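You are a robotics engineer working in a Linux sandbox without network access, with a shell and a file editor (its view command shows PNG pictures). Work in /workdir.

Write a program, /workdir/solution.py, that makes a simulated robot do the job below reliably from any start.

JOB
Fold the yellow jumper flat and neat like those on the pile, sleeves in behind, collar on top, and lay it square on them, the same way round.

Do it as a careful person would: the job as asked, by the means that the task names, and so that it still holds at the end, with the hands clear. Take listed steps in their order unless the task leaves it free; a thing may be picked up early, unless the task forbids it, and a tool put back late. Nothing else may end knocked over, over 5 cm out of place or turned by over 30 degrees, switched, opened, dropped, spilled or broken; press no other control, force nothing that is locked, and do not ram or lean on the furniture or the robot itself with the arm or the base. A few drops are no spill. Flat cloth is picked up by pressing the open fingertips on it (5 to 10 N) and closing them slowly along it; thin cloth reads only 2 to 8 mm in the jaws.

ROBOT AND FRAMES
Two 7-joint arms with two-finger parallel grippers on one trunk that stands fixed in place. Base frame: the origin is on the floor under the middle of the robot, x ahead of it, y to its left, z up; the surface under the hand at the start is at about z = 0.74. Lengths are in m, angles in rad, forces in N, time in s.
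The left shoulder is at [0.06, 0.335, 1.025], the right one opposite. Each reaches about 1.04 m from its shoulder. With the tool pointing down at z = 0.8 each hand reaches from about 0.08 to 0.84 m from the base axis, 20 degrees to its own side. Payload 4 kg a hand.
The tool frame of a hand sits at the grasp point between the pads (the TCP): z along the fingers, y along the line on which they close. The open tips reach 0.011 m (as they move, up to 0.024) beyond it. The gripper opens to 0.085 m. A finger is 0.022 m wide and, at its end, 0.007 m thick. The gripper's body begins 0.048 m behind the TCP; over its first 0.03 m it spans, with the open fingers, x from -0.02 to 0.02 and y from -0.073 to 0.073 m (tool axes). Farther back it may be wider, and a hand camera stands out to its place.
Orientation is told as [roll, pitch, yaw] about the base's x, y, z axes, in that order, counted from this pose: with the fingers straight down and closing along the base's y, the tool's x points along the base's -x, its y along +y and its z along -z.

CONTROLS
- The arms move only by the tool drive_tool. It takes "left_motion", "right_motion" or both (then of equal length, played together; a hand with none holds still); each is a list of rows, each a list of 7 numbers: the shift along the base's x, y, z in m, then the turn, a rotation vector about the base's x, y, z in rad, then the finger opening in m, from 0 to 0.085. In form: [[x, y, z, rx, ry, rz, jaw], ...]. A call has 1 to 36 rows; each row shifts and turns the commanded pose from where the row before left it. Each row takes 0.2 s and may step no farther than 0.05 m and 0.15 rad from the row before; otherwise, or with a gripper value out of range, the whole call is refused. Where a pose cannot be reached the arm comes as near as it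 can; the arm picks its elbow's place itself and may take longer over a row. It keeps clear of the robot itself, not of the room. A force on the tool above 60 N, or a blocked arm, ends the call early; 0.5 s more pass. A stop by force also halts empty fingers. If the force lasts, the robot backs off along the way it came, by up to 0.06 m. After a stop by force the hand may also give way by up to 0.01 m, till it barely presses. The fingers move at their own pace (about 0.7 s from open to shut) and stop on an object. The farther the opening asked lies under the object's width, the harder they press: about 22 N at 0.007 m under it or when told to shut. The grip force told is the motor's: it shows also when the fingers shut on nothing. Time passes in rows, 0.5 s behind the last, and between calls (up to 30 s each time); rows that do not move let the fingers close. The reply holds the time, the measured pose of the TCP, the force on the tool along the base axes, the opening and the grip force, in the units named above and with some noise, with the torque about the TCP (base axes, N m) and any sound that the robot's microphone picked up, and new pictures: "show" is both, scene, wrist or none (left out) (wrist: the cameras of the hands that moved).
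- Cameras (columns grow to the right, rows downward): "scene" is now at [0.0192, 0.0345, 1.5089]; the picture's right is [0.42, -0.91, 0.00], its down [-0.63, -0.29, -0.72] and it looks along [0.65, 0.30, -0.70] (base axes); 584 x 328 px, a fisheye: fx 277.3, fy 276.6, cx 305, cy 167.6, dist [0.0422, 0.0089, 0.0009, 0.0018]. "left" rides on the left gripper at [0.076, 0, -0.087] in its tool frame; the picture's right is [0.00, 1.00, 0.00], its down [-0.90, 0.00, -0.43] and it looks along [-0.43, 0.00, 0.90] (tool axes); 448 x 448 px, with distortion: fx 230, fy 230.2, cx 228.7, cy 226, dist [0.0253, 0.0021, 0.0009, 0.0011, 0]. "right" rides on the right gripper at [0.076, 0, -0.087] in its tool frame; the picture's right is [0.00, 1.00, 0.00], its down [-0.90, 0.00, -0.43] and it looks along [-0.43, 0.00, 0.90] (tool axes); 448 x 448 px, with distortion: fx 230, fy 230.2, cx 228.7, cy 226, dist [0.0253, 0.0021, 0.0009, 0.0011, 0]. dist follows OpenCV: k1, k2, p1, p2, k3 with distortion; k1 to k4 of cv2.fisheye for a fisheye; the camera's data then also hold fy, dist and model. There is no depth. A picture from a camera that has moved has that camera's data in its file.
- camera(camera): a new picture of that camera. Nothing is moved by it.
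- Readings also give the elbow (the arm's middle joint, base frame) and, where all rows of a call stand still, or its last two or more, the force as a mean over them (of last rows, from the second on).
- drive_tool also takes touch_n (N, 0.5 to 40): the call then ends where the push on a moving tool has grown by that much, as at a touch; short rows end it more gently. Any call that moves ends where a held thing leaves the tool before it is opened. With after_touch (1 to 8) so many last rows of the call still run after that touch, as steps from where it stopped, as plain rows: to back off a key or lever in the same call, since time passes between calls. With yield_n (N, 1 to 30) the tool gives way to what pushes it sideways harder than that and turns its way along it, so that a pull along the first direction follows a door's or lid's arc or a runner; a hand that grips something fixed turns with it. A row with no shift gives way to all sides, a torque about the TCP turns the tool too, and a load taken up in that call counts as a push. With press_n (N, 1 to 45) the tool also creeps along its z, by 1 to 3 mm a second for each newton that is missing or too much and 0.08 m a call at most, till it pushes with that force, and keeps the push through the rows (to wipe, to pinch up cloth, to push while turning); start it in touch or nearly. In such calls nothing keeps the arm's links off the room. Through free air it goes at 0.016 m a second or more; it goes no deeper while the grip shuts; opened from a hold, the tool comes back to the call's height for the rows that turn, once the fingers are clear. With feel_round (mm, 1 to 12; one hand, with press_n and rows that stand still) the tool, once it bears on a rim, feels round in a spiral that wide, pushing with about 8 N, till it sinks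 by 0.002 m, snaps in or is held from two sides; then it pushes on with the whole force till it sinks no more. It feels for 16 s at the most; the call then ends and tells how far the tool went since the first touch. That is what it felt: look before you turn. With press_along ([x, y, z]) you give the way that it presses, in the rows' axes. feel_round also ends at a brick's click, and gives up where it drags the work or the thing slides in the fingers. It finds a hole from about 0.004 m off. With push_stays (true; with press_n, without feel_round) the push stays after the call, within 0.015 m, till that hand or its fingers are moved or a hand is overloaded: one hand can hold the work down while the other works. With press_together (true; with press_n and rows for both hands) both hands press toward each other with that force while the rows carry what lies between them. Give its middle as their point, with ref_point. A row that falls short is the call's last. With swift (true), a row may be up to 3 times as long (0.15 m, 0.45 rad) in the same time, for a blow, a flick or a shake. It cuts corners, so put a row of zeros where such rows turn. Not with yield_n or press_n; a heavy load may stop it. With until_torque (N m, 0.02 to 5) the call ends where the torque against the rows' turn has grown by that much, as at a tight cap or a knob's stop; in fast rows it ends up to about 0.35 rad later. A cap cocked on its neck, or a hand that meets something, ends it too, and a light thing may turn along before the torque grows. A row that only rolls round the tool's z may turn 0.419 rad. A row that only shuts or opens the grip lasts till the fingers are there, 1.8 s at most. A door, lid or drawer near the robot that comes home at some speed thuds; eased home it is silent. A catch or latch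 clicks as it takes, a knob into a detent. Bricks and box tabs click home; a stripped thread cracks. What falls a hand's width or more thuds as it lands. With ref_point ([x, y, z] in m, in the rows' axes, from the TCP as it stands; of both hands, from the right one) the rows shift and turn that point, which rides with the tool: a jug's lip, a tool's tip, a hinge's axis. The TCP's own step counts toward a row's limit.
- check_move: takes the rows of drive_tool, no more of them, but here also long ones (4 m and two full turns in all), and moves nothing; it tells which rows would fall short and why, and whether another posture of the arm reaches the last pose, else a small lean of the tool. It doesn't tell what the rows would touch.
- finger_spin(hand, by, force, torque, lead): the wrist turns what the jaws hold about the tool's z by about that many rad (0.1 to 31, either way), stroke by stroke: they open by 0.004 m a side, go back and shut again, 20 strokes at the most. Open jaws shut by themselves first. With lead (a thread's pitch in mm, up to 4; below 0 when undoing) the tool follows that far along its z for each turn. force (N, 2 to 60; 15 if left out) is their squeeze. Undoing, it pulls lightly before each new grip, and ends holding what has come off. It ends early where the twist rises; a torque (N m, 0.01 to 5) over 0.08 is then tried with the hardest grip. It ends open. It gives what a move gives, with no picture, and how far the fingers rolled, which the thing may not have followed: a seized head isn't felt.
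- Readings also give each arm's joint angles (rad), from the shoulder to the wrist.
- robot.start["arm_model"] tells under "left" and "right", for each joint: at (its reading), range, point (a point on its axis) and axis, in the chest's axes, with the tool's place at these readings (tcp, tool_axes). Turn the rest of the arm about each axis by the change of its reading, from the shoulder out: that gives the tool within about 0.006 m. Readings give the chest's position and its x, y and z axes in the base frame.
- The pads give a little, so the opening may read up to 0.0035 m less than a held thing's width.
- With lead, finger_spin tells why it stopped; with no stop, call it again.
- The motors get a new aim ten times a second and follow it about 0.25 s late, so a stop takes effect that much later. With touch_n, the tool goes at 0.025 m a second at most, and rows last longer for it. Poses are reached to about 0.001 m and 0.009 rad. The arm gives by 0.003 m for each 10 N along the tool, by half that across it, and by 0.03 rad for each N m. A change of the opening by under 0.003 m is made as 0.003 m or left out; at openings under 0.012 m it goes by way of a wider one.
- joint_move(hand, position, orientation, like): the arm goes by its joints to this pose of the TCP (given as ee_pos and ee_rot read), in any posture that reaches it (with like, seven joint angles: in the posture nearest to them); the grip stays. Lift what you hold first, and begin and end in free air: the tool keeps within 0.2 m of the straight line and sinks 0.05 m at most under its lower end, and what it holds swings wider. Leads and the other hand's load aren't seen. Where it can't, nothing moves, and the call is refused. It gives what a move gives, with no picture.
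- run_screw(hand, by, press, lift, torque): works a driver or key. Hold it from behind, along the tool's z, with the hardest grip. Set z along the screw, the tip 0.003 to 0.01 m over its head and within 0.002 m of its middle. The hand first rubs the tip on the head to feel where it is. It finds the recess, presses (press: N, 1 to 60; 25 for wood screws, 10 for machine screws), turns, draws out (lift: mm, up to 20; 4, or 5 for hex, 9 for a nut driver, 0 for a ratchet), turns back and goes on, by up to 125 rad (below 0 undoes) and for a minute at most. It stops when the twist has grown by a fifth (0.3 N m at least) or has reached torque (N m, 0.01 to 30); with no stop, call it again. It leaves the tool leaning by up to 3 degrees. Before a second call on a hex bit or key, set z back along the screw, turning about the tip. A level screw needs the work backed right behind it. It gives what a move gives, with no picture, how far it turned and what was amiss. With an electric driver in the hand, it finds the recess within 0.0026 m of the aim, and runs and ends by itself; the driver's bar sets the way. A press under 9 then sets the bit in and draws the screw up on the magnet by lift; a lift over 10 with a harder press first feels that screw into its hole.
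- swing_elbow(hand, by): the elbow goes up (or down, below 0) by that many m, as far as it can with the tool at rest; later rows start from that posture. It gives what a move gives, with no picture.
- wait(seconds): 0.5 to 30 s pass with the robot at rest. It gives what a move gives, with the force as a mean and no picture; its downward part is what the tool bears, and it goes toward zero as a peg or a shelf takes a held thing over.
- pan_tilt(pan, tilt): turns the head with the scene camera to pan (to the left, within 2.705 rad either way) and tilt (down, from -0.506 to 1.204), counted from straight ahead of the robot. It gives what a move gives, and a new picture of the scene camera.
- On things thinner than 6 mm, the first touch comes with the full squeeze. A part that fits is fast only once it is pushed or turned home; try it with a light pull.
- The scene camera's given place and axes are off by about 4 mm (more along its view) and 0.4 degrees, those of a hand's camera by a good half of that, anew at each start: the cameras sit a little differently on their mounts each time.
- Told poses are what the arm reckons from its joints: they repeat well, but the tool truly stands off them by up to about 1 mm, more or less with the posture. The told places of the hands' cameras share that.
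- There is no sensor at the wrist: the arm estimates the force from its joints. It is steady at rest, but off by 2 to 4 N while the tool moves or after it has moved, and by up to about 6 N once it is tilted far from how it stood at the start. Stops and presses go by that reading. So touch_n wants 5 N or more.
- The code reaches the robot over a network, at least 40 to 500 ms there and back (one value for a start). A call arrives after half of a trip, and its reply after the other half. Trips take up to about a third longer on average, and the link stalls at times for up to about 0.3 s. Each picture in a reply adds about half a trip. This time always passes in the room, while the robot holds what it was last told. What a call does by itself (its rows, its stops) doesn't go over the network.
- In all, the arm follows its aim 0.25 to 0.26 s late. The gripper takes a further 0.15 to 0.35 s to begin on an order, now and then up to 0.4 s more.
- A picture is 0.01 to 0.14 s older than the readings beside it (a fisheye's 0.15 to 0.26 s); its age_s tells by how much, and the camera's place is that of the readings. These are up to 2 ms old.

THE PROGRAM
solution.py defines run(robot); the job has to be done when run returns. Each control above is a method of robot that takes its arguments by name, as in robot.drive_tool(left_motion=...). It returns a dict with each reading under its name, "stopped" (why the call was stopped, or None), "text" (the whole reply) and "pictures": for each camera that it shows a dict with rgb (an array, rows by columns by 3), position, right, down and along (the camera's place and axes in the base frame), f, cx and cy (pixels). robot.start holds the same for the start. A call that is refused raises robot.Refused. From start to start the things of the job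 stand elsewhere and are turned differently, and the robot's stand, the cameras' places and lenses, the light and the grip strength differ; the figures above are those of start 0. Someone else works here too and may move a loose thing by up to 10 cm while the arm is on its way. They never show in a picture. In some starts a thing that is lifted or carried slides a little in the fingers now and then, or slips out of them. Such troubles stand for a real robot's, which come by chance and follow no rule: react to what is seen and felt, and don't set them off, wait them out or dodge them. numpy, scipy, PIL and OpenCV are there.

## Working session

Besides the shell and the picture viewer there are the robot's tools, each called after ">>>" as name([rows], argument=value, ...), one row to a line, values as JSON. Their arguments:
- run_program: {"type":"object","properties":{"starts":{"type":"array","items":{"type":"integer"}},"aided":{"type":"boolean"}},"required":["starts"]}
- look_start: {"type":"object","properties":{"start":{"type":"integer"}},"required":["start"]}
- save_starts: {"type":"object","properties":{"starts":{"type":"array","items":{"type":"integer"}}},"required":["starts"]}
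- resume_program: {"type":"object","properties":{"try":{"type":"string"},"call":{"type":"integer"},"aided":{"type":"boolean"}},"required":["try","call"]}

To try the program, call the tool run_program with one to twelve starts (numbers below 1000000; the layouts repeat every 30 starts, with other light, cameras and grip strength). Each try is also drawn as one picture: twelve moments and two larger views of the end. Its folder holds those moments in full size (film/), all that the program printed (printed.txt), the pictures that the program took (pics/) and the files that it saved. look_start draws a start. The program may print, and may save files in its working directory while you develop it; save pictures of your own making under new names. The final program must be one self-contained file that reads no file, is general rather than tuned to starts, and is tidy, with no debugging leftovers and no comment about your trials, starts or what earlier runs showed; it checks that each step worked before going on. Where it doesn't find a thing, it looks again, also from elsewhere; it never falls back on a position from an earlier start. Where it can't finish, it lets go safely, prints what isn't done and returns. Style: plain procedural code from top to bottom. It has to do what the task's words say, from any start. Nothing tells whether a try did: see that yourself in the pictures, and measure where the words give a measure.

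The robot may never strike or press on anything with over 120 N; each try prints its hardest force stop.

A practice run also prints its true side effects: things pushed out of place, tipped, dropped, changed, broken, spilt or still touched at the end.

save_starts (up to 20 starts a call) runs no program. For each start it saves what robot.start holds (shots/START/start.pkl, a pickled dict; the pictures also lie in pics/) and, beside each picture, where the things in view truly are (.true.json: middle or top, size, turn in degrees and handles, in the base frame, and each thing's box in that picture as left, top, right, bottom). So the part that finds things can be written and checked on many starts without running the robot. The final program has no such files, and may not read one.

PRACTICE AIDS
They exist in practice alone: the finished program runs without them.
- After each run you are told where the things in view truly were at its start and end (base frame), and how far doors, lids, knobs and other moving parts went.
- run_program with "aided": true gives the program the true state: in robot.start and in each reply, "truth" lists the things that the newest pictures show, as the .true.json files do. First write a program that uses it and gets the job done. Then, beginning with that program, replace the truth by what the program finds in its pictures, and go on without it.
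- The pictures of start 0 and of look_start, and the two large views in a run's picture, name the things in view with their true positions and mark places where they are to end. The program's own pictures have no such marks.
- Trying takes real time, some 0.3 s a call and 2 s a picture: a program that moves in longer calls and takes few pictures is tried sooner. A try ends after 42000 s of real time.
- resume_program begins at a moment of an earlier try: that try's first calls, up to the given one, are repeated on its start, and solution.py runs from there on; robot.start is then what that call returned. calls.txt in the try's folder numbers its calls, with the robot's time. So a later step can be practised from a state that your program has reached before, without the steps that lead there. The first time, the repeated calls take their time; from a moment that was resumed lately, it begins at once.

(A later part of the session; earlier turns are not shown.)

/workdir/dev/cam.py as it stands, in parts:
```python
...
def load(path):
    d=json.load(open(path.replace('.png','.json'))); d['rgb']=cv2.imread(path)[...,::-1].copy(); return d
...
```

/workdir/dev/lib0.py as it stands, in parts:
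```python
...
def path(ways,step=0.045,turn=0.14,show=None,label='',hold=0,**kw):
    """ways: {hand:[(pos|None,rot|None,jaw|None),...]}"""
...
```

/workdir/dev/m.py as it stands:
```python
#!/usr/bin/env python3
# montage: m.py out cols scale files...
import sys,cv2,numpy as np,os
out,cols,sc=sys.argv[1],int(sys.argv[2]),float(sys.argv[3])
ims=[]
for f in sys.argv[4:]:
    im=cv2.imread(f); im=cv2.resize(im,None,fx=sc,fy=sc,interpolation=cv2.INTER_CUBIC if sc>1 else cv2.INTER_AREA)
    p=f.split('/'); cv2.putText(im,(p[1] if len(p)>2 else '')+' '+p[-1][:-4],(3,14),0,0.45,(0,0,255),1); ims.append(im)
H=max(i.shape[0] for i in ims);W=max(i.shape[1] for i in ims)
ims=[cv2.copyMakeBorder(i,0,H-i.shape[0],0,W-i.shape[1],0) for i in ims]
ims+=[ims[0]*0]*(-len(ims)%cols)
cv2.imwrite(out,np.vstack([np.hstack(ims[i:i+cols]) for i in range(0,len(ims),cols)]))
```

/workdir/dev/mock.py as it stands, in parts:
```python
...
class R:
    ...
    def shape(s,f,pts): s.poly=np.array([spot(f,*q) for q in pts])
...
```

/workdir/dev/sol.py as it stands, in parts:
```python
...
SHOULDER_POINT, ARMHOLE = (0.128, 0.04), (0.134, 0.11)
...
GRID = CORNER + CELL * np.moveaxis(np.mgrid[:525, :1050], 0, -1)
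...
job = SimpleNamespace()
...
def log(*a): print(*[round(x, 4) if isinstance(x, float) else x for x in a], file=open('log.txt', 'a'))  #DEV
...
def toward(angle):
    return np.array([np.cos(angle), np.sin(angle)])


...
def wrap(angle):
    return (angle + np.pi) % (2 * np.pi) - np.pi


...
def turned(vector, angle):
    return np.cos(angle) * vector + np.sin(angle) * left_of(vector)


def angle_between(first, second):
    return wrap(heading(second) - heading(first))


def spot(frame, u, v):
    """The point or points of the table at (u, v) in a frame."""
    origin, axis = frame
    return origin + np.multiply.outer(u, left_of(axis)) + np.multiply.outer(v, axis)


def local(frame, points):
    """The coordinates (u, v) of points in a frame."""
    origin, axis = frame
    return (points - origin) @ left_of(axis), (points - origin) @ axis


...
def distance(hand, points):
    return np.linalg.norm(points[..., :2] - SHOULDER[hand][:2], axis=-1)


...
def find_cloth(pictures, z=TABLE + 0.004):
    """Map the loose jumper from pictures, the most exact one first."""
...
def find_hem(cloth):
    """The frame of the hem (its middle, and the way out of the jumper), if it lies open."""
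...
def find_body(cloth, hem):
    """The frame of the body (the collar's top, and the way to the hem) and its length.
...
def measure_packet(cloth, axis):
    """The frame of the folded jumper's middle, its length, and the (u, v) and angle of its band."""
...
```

View /tmp/c.png

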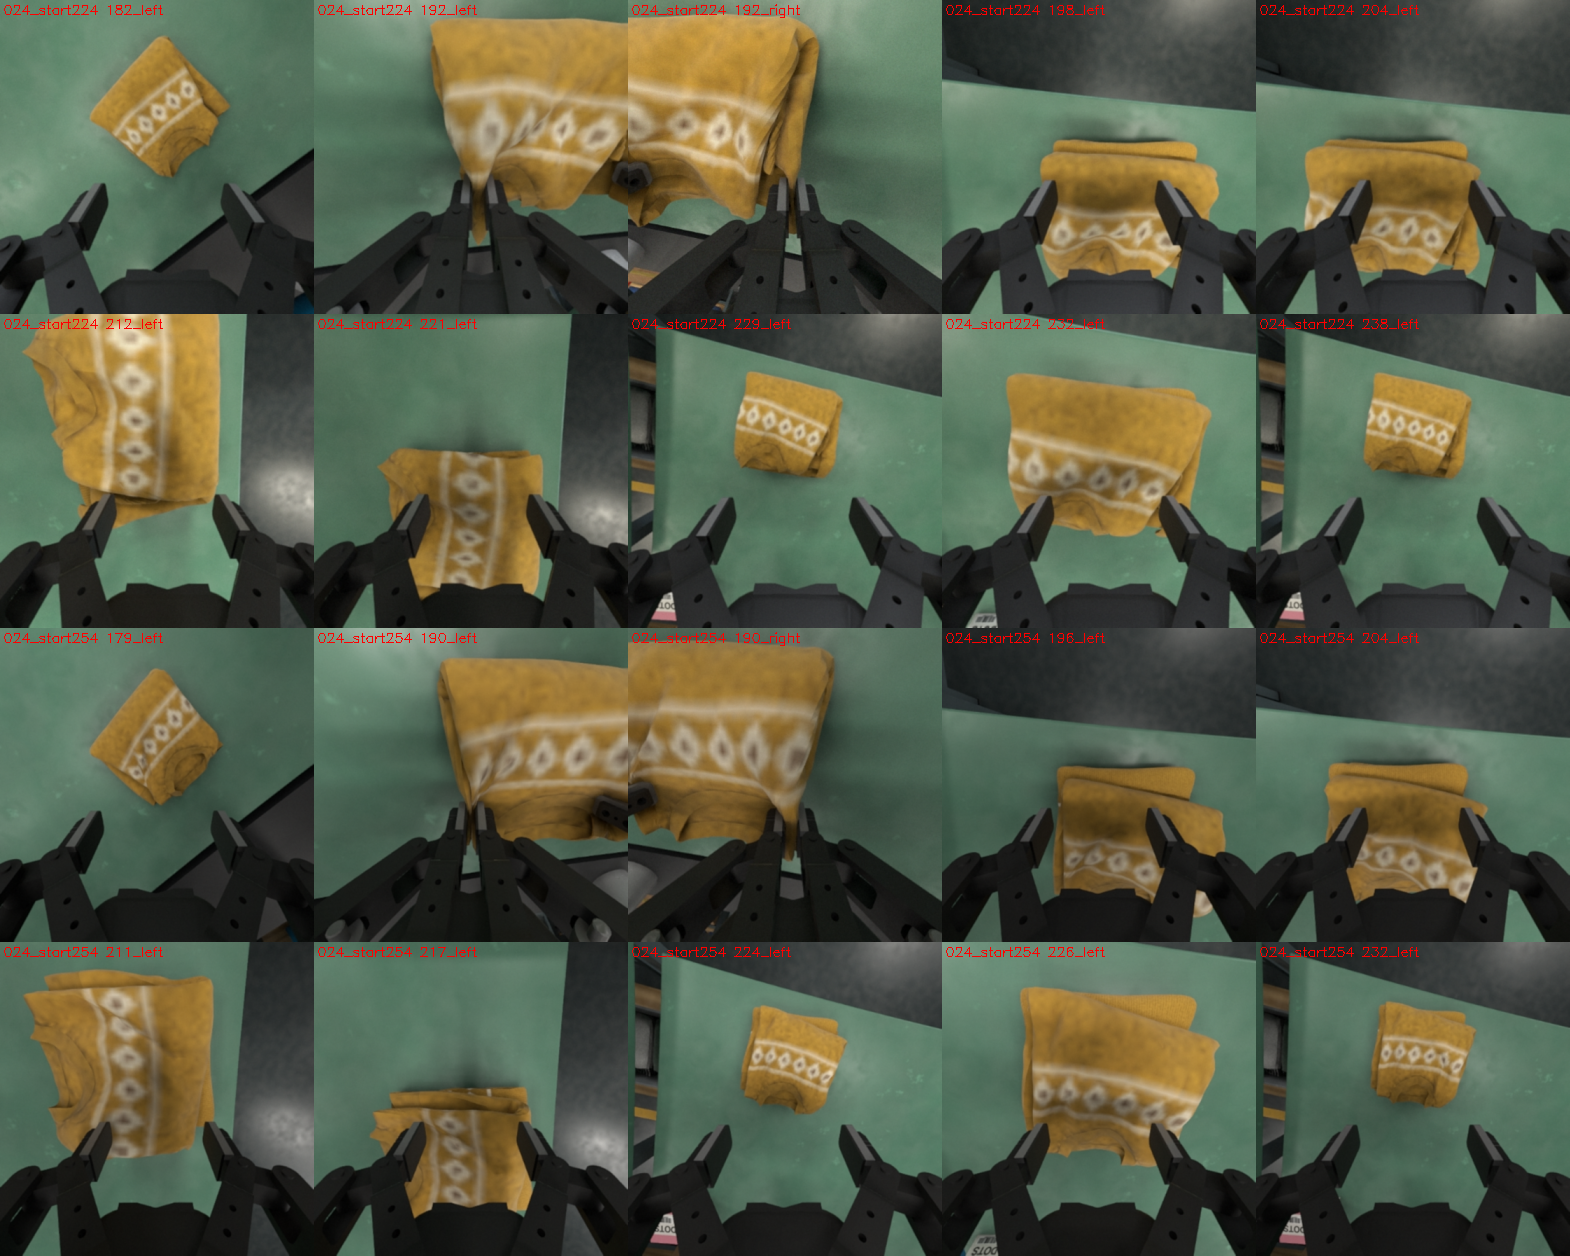

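```bash
cd /workdir; cat > /tmp/x.py <<'EOF'
import sys,glob,json,numpy as np; sys.path.insert(0,'/workdir/dev'); sys.path.insert(0,'/workdir'); import cam, solution as S
from types import SimpleNamespace as N
S.job.table=np.ones(S.GRID.shape[:2],bool)
def L(f):
    p=cam.load(f)
    for k in ('position','right','down','along'): p[k]=np.array(p[k])
    return p
PILES=dict(a.split(':') for a in "180:.539,.082,-74 182:.63,-.343,-100 184:.536,-.083,-91 187:.595,-.391,-77 189:.374,.22,-93 191:.449,-.005,-91 194:.74,.49,95 196:.505,-.406,-87 200:.487,.026,-55 205:.536,-.478,-59 207:.516,-.029,-86 209:.553,-.028,-70 211:.512,-.242,-87 213:.515,.145,-77 215:.604,.484,70 216:.471,-.343,-113 218:.576,-.051,-61 223:.451,.055,-97 224:.74,.49,95 225:.571,.061,-72 227:.691,.31,86 232:.385,-.313,-82 236:.575,-.008,-107 254:.74,.49,95".split())
for d in sorted(glob.glob('runs/02[34]_start*')):
    s=d.split('start')[1]; x,y,yaw=map(float,PILES[s].split(',')); S.job.pile=(np.array([x,y]),S.toward(np.radians(yaw+90)))
    fs=sorted(glob.glob(d+'/pics/*.png')); i=max(k for k,f in enumerate(fs) if 'scene' in f)
    c=S.find_cloth([L(fs[i+1]),L(fs[i])],S.TABLE+0.012); pk=S.measure_packet(c,S.job.pile[1])
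    u,v=S.local(pk.frame,c.points); w=np.ptp(np.percentile(u,[.5,99.5]))+.002
    print(s,'size %.0f x %.0f band u %+.0f v %+.0f slant %+.3f collar %+.0f'%(1000*w,1000*pk.length,*1000*pk.band,pk.slant,1000*(pk.band[0]+.09*pk.slant)))
EOF
python3 /tmp/x.py; python3 dev/m.py /tmp/c.png 5 0.7 $(for n in 013_left 060_left 076_left 091_right 106_left 120_left 135_right 146_left 159_left 171_left; do echo runs/024_start211/pics/$n.png; done) $(python3 - <<'EOF'
import glob
fs=sorted(glob.glob('runs/024_start211/pics/*.png')); L=[fs[i+1] for i,f in enumerate(fs[:-1]) if 'scene' in f and 'scene' not in fs[i+1] and int(f.split('/')[-1][:3])>171]
print(*L[:10])
EOF
)
```

```text
Traceback (most recent call last):
  File "/tmp/x.py", line 12, in <module>
    c=S.find_cloth([L(fs[i+1]),L(fs[i])],S.TABLE+0.012); pk=S.measure_packet(c,S.job.pile[1])
                                                            ~~~~~~~~~~~~~~~~^^^^^^^^^^^^^^^^^
  File "/workdir/solution.py", line 607, in measure_packet
    raise Setback("the packet is not square or not of the pile's size")
solution.Setback: the packet is not square or not of the pile's size
```

```bash
cd /workdir; python3 - <<'EOF'
s=open('/tmp/x.py').read()
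s=s.replace("    c=S.find_cloth([L(fs[i+1]),L(fs[i])],S.TABLE+0.012); pk=S.measure_packet(c,S.job.pile[1])\n","""    p=L(fs[i+1]); S.job.table=np.linalg.norm(S.GRID-p['position'][:2],axis=-1)<0.22; S.job.pile=(np.array([2.,2.]),S.job.pile[1]) if np.linalg.norm(p['position'][:2]-[x,y])>0.36 else S.job.pile
    c=S.find_cloth([p],S.TABLE+0.012)
    try: pk=S.measure_packet(c,S.job.pile[1])
    except S.Setback as e: print(s,e,fs[i+1][-14:],len(c.points)*4e-6); continue
""")
open('/tmp/x.py','w').write(s)
EOF
python3 /tmp/x.py
```

```text
180 size 182 x 172 band u +8 v -7 slant +0.112 collar +18
182 size 184 x 182 band u +6 v -8 slant -0.021 collar +4
184 size 175 x 171 band u -3 v -10 slant -0.053 collar -8
187 size 174 x 173 band u +2 v -17 slant +0.017 collar +4
189 size 167 x 172 band u +7 v -7 slant +0.045 collar +11
191 size 177 x 174 band u +1 v -11 slant -0.004 collar +1
194 size 170 x 176 band u -1 v -15 slant -0.170 collar -17
196 size 178 x 180 band u +5 v -9 slant +0.114 collar +15
200 size 180 x 180 band u +7 v -7 slant +0.151 collar +20
205 size 179 x 172 band u +7 v -20 slant +0.036 collar +10
207 size 176 x 175 band u +8 v -11 slant +0.106 collar +17
209 size 175 x 172 band u +6 v -15 slant +0.106 collar +16
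211 size 175 x 177 band u +0 v -10 slant -0.050 collar -4
213 size 171 x 171 band u +8 v -9 slant +0.058 collar +13
215 size 175 x 178 band u +1 v -12 slant +0.032 collar +3
216 size 194 x 180 band u -1 v -8 slant -0.025 collar -3
218 size 177 x 177 band u +1 v -10 slant +0.121 collar +12
223 size 169 x 173 band u +9 v -14 slant +0.100 collar +18
224 size 174 x 179 band u -8 v -7 slant -0.157 collar -22
225 size 174 x 176 band u +4 v -13 slant +0.113 collar +14
227 size 171 x 173 band u -2 v -16 slant -0.108 collar -11
232 size 178 x 173 band u -1 v -10 slant -0.034 collar -4
236 size 183 x 179 band u +4 v -11 slant +0.043 collar +8
254 size 175 x 173 band u +8 v -12 slant +0.093 collar +16
```

View /tmp/c.png

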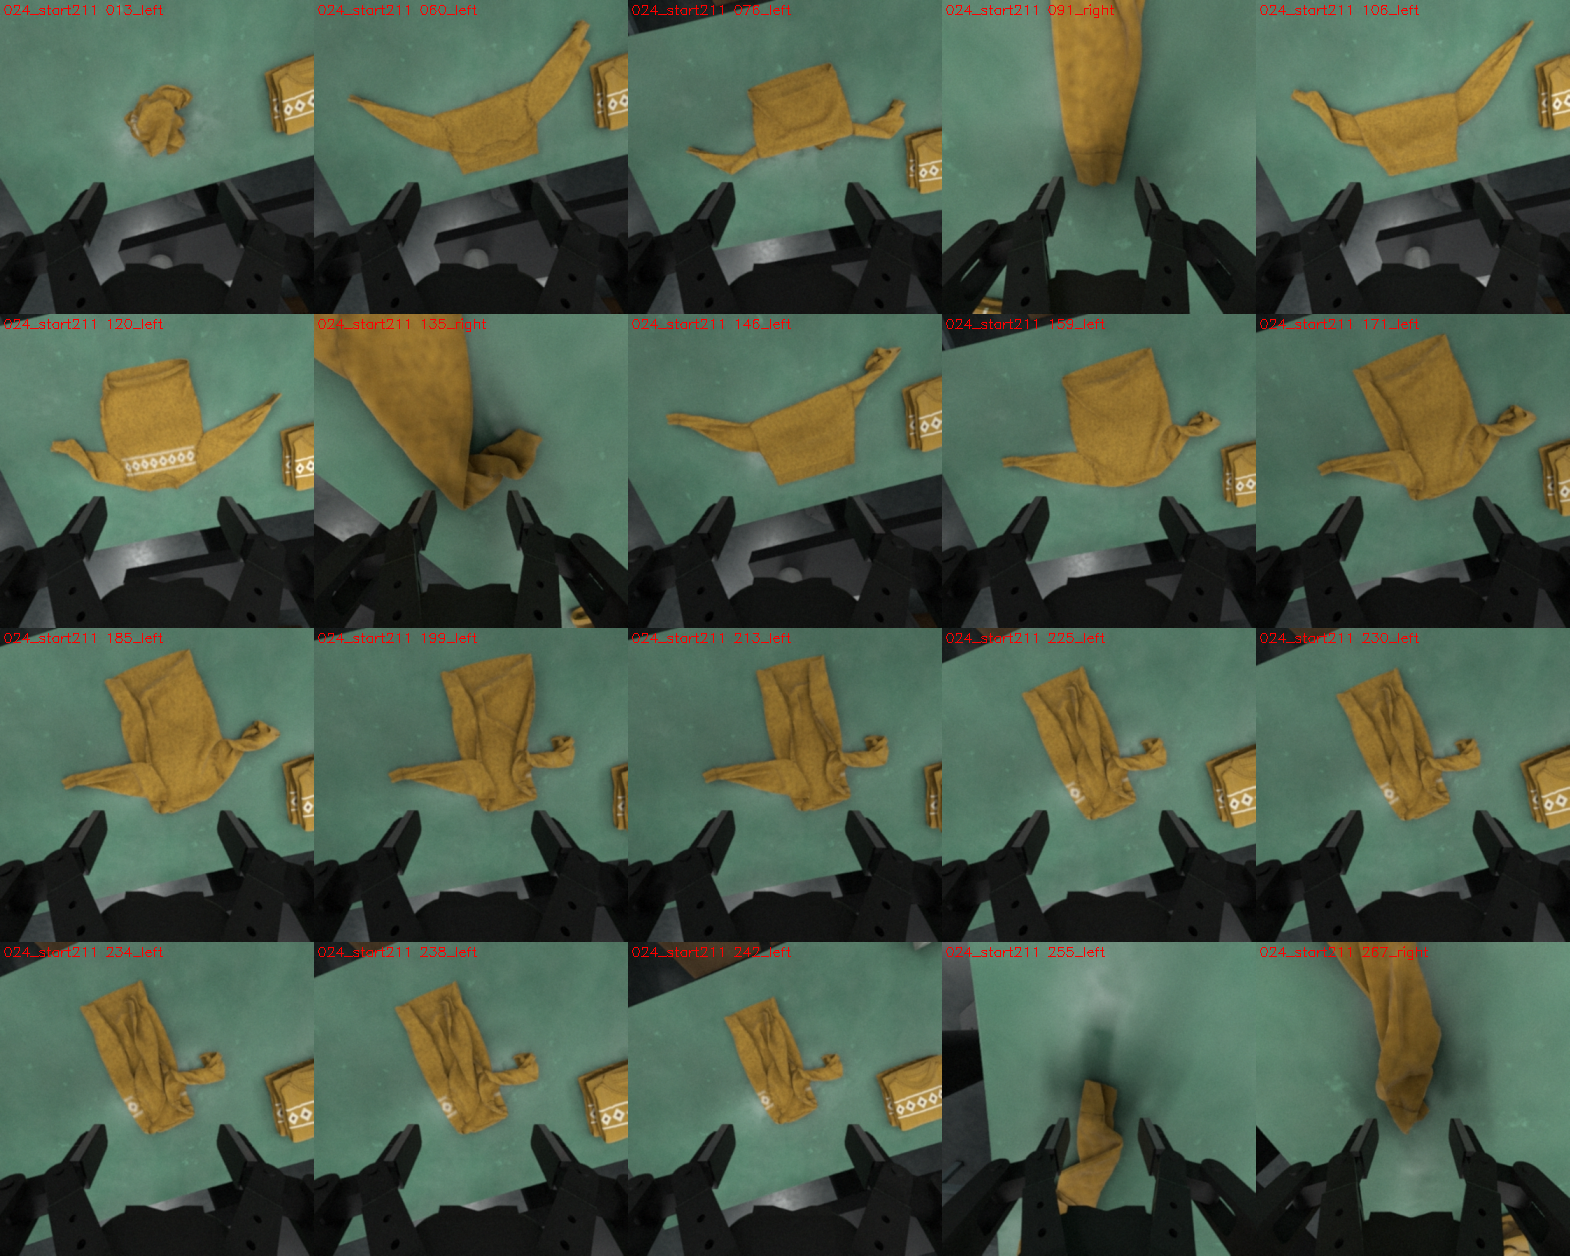

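```bash
cd /workdir; cat > /tmp/y.py <<'EOF'
import sys,glob,re,numpy as np; sys.path.insert(0,'/workdir'); import solution as S
num=lambda l:np.array([float(x) for x in re.findall(r'-?\d+\.\d*(?:e-?\d+)?',l.replace('float64',''))])
for d in sorted(glob.glob('runs/01[67]_start*')):
    L=open(d+'/log.txt').read().split('\n')
    for i,l in enumerate(L):
        if not l.startswith('spine'): continue
        body=num([x for x in L[:i] if x.startswith('body')][-1]); sp=num(l)[:2]; fr=(S.spot((body[:2],body[2:4]),sp[1],0.1825),S.turned(body[2:4],sp[0]))
        rest=L[i:]; to=next(x for x in rest if x.startswith('turn_over')); pk=next((x for x in rest if x.startswith('packet')),None)
        g=[x for x in rest if x.startswith('GRIP')][:2]; pk=num(pk)
        if len(pk)<10: continue
        H={h[1]:num(h)[:4] for h in to.split('|')[1:]}
        sl=S.wrap(2*pk[9])/2; pf=(pk[:2],pk[2:4]); band=S.spot(pf,pk[7],pk[8]); ang=S.angle_between(fr[1],pf[1])
        print(d[5:],'first',g[0][5],'gaps',g[0].split()[2],g[1].split()[2],'reach l %.2f r %.2f'%(S.distance('left',H['l'][:2]),S.distance('right',H['r'][:2])),'tcp',*['%s(%+.0f %.0f z%.0f e%.0f)'%(h,*1000*np.array(S.local(fr,H[h][:2])),1000*(H[h][2]-S.TABLE),1000*H[h][3]) for h in 'lr'],'| outline u %+.0f ang %+.2f | band u %+.0f ang %+.2f | collar %+.0f'%(1000*S.local(fr,pf[0])[0],ang,1000*S.local(fr,band)[0],ang+sl,1000*(pk[7]+.09*sl)))
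EOF
python3 /tmp/y.py
```

```text
016_start121 first r gaps 3.1 4.0 reach l 0.69 r 0.73 tcp l(+63 167 z40 e1) r(-74 166 z39 e1) | outline u -1 ang +0.06 | band u +1 ang -0.00 | collar -3
016_start124 first r gaps 4.0 2.5 reach l 0.66 r 0.74 tcp l(+60 163 z41 e4) r(-67 173 z41 e2) | outline u -2 ang +0.03 | band u +1 ang +0.20 | collar +20
016_start126 first r gaps 3.2 2.7 reach l 0.72 r 0.75 tcp l(+61 173 z38 e1) r(-67 169 z38 e0) | outline u -1 ang -0.07 | band u -1 ang -0.14 | collar -7
016_start128 first r gaps 2.3 2.9 reach l 0.74 r 0.82 tcp l(+57 168 z38 e2) r(-70 164 z39 e0) | outline u +1 ang +0.05 | band u +3 ang +0.04 | collar +2
016_start131 first r gaps 3.8 2.4 reach l 0.66 r 0.77 tcp l(+59 163 z39 e2) r(-66 163 z40 e4) | outline u +3 ang +0.04 | band u +7 ang +0.16 | collar +15
016_start133 first r gaps 2.7 2.0 reach l 0.65 r 0.78 tcp l(+55 168 z40 e3) r(-71 164 z39 e3) | outline u -2 ang +0.08 | band u +2 ang +0.05 | collar +3
016_start136 first r gaps 3.6 3.6 reach l 0.71 r 0.72 tcp l(+65 165 z39 e2) r(-69 157 z37 e2) | outline u +0 ang -0.00 | band u +1 ang -0.03 | collar -2
016_start137 first r gaps 3.1 3.6 reach l 0.39 r 0.39 tcp l(-67 166 z38 e1) r(+69 166 z39 e0) | outline u -3 ang +0.05 | band u +2 ang +0.06 | collar +6
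016_start142 first r gaps 2.8 2.0 reach l 0.68 r 0.74 tcp l(+71 171 z39 e2) r(-67 176 z41 e3) | outline u -0 ang +0.10 | band u -1 ang +0.12 | collar +3
016_start145 first l gaps 3.2 3.6 reach l 0.70 r 0.75 tcp l(+71 172 z41 e1) r(-51 159 z38 e3) | outline u +0 ang +0.06 | band u +2 ang +0.14 | collar +11
016_start147 first r gaps 2.9 2.4 reach l 0.66 r 0.79 tcp l(+59 165 z38 e1) r(-68 165 z38 e1) | outline u -1 ang +0.09 | band u +13 ang +0.20 | collar +25
016_start147 first r gaps 3.2 2.9 reach l 0.65 r 0.76 tcp l(+63 162 z39 e3) r(-67 165 z37 e1) | outline u -0 ang +0.08 | band u +3 ang +0.13 | collar +9
016_start149 first r gaps 3.1 3.1 reach l 0.65 r 0.80 tcp l(+61 164 z42 e4) r(-66 161 z40 e3) | outline u -2 ang +0.04 | band u +7 ang +0.18 | collar +22
017_start153 first r gaps 3.6 4.1 reach l 0.63 r 0.90 tcp l(+68 173 z39 e1) r(-74 162 z41 e0) | outline u +0 ang +0.09 | band u +9 ang +0.24 | collar +23
017_start155 first l gaps 3.7 2.7 reach l 0.37 r 0.42 tcp l(-70 160 z41 e2) r(+69 159 z42 e1) | outline u -1 ang -0.02 | band u +1 ang -0.01 | collar +3
017_start160 first r gaps 3.5 2.4 reach l 0.74 r 0.76 tcp l(+62 164 z41 e3) r(-71 167 z41 e4) | outline u +5 ang +0.07 | band u +12 ang +0.11 | collar +11
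017_start162 first r gaps 3.3 2.1 reach l 0.69 r 0.73 tcp l(+69 173 z40 e2) r(-70 167 z37 e0) | outline u -1 ang +0.07 | band u +1 ang +0.12 | collar +8
017_start165 first r gaps 2.7 2.7 reach l 0.64 r 0.87 tcp l(+67 160 z38 e2) r(-75 150 z41 e1) | outline u -2 ang +0.10 | band u +6 ang +0.04 | collar +3
017_start168 first r gaps 3.2 3.2 reach l 0.67 r 0.72 tcp l(+72 167 z40 e1) r(-65 163 z41 e3) | outline u -3 ang -0.02 | band u -5 ang -0.07 | collar -8
017_start168 first r gaps 2.4 3.2 reach l 0.64 r 0.73 tcp l(+71 162 z44 e4) r(-64 155 z39 e2) | outline u -4 ang -0.04 | band u -7 ang -0.14 | collar -12
017_start169 first r gaps 2.5 2.5 reach l 0.65 r 0.73 tcp l(+68 169 z42 e2) r(-72 164 z38 e1) | outline u +1 ang +0.02 | band u -4 ang -0.09 | collar -14
017_start171 first r gaps 2.9 0.0 reach l 0.66 r 0.72 tcp l(+70 163 z40 e1) r(-70 163 z39 e1) | outline u -0 ang +0.01 | band u -2 ang -0.08 | collar -9
017_start171 first r gaps 2.4 2.9 reach l 0.67 r 0.73 tcp l(+69 164 z37 e2) r(-69 164 z39 e0) | outline u -0 ang -0.01 | band u -7 ang -0.13 | collar -18
017_start173 first r gaps 3.1 2.9 reach l 0.65 r 0.77 tcp l(+67 160 z39 e1) r(-66 157 z37 e1) | outline u -1 ang +0.05 | band u +4 ang +0.04 | collar +5
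017_start174 first r gaps 2.9 1.9 reach l 0.73 r 0.78 tcp l(+65 169 z41 e4) r(-67 170 z39 e2) | outline u -1 ang +0.11 | band u +0 ang +0.10 | collar +1
017_start176 first r gaps 1.9 2.6 reach l 0.68 r 0.81 tcp l(+67 165 z38 e1) r(-68 161 z39 e1) | outline u -3 ang +0.11 | band u +1 ang +0.28 | collar +20
017_start176 first r gaps 1.9 3.2 reach l 0.67 r 0.78 tcp l(+68 151 z40 e2) r(-67 148 z38 e2) | outline u +1 ang -0.01 | band u -4 ang -0.02 | collar -6
017_start178 first r gaps 4.1 3.2 reach l 0.64 r 0.72 tcp l(+70 159 z42 e0) r(-70 155 z39 e2) | outline u -1 ang +0.03 | band u -1 ang +0.01 | collar -2
```

```bash
cd /workdir; cat > /tmp/y.py <<'EOF'
import sys,glob,re,numpy as np; sys.path.insert(0,'/workdir'); import solution as S
num=lambda l:np.array([float(x) for x in re.findall(r'-?\d+\.\d*(?:e-?\d+)?',l.replace('float64',''))])
out=[]
for d in sorted(glob.glob('runs/01[567]_start*')):
    L=open(d+'/log.txt').read().split('\n')
    for i,l in enumerate(L):
        if l.startswith('body') and 'white' in l and num(l)[4]>0.325 and L[i+1].startswith('better'):
            b=num(l); n=int([x for x in L[:i] if 'pic' in x and '_look_' in x][-1].split()[1][:3])
            P=S.GRID[np.load(f'{d}/{n:03d}_cloth.npz')['mask']]; u,v=S.local((b[:2],b[2:4]),P)
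            out.append((d[-3:],*[int(1000*(np.hypot(s*u-S.ARMHOLE[0],v-S.ARMHOLE[1])*(s*u>S.CHEST_HALF+.012)).max()) for s in (1,-1)]))
print(out)
EOF
python3 /tmp/y.py; cat > /tmp/x2.py <<'EOF'
exec(open('/tmp/x.py').read().split("for d in sorted")[0])
S.job.pile=(np.array([.512,-.242]),S.toward(np.radians(3)))
c=S.find_cloth([L('runs/024_start211/pics/159_left.png'),L('runs/024_start211/pics/158_scene.png')]); b,l=S.find_body(c,S.find_hem(c)); u,v=S.local(b,c.points)
print(l,[int(1000*(np.hypot(s*u-S.ARMHOLE[0],v-S.ARMHOLE[1])*(s*u>S.CHEST_HALF+.012)).max()) for s in (1,-1)])
EOF
python3 /tmp/x2.py
```

```text
[('120', 245, 213), ('122', 255, 217), ('123', 271, 234), ('125', 234, 232), ('127', 247, 225), ('129', 270, 245), ('130', 263, 230), ('134', 256, 227), ('140', 264, 247), ('144', 254, 216), ('146', 260, 229), ('121', 257, 214), ('124', 268, 211), ('126', 257, 222), ('128', 260, 253), ('131', 261, 210), ('133', 264, 243), ('136', 256, 230), ('137', 249, 243), ('142', 261, 230), ('145', 239, 238), ('147', 262, 224), ('147', 231, 257), ('149', 270, 214), ('153', 270, 250), ('155', 251, 216), ('160', 259, 222), ('162', 251, 234), ('165', 267, 242), ('168', 262, 221), ('168', 258, 246), ('169', 253, 230), ('171', 257, 220), ('171', 243, 257), ('173', 265, 222), ('174', 257, 223), ('176', 272, 252), ('176', 231, 223), ('178', 253, 247)]
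0.363 [257, 142]
```

```bash
cd /workdir; ls; ls dev; cmp solution.py dev/final_024.py && echo same; wc -l solution.py dev/src/*.py
```

```text
dev
pics
runs
shots
solution.py
start0
a.png
build.py
cam.py
fin.py
final_023.py
final_024.py
hooks.py
lib0.py
lib1.py
m.py
mock.py
o.png
o.py
pin.py
pk.py
pp.py
pq.py
probe.py
sheet.py
sheet0.png
sheet1.png
sheet2.png
sol.py
src
src_008
src_009
src_011
src_012
src_013
src_014
src_014b
src_015
src_016
src_017
src_023
src_024
strip.py
t1.py
t10.py
t11.py
t12.py
t13.py
t14.py
t15.py
t2.py
t3.py
t4.py
t5.py
t6.py
t7.py
t8.py
t9.py
tops.py
tr.py
z.py
same
  1418 solution.py
    29 dev/src/0_dev.py
   294 dev/src/1_base.py
   456 dev/src/2_vision.py
   705 dev/src/3_steps.py
     1 dev/src/4_var.py
  2903 total
```

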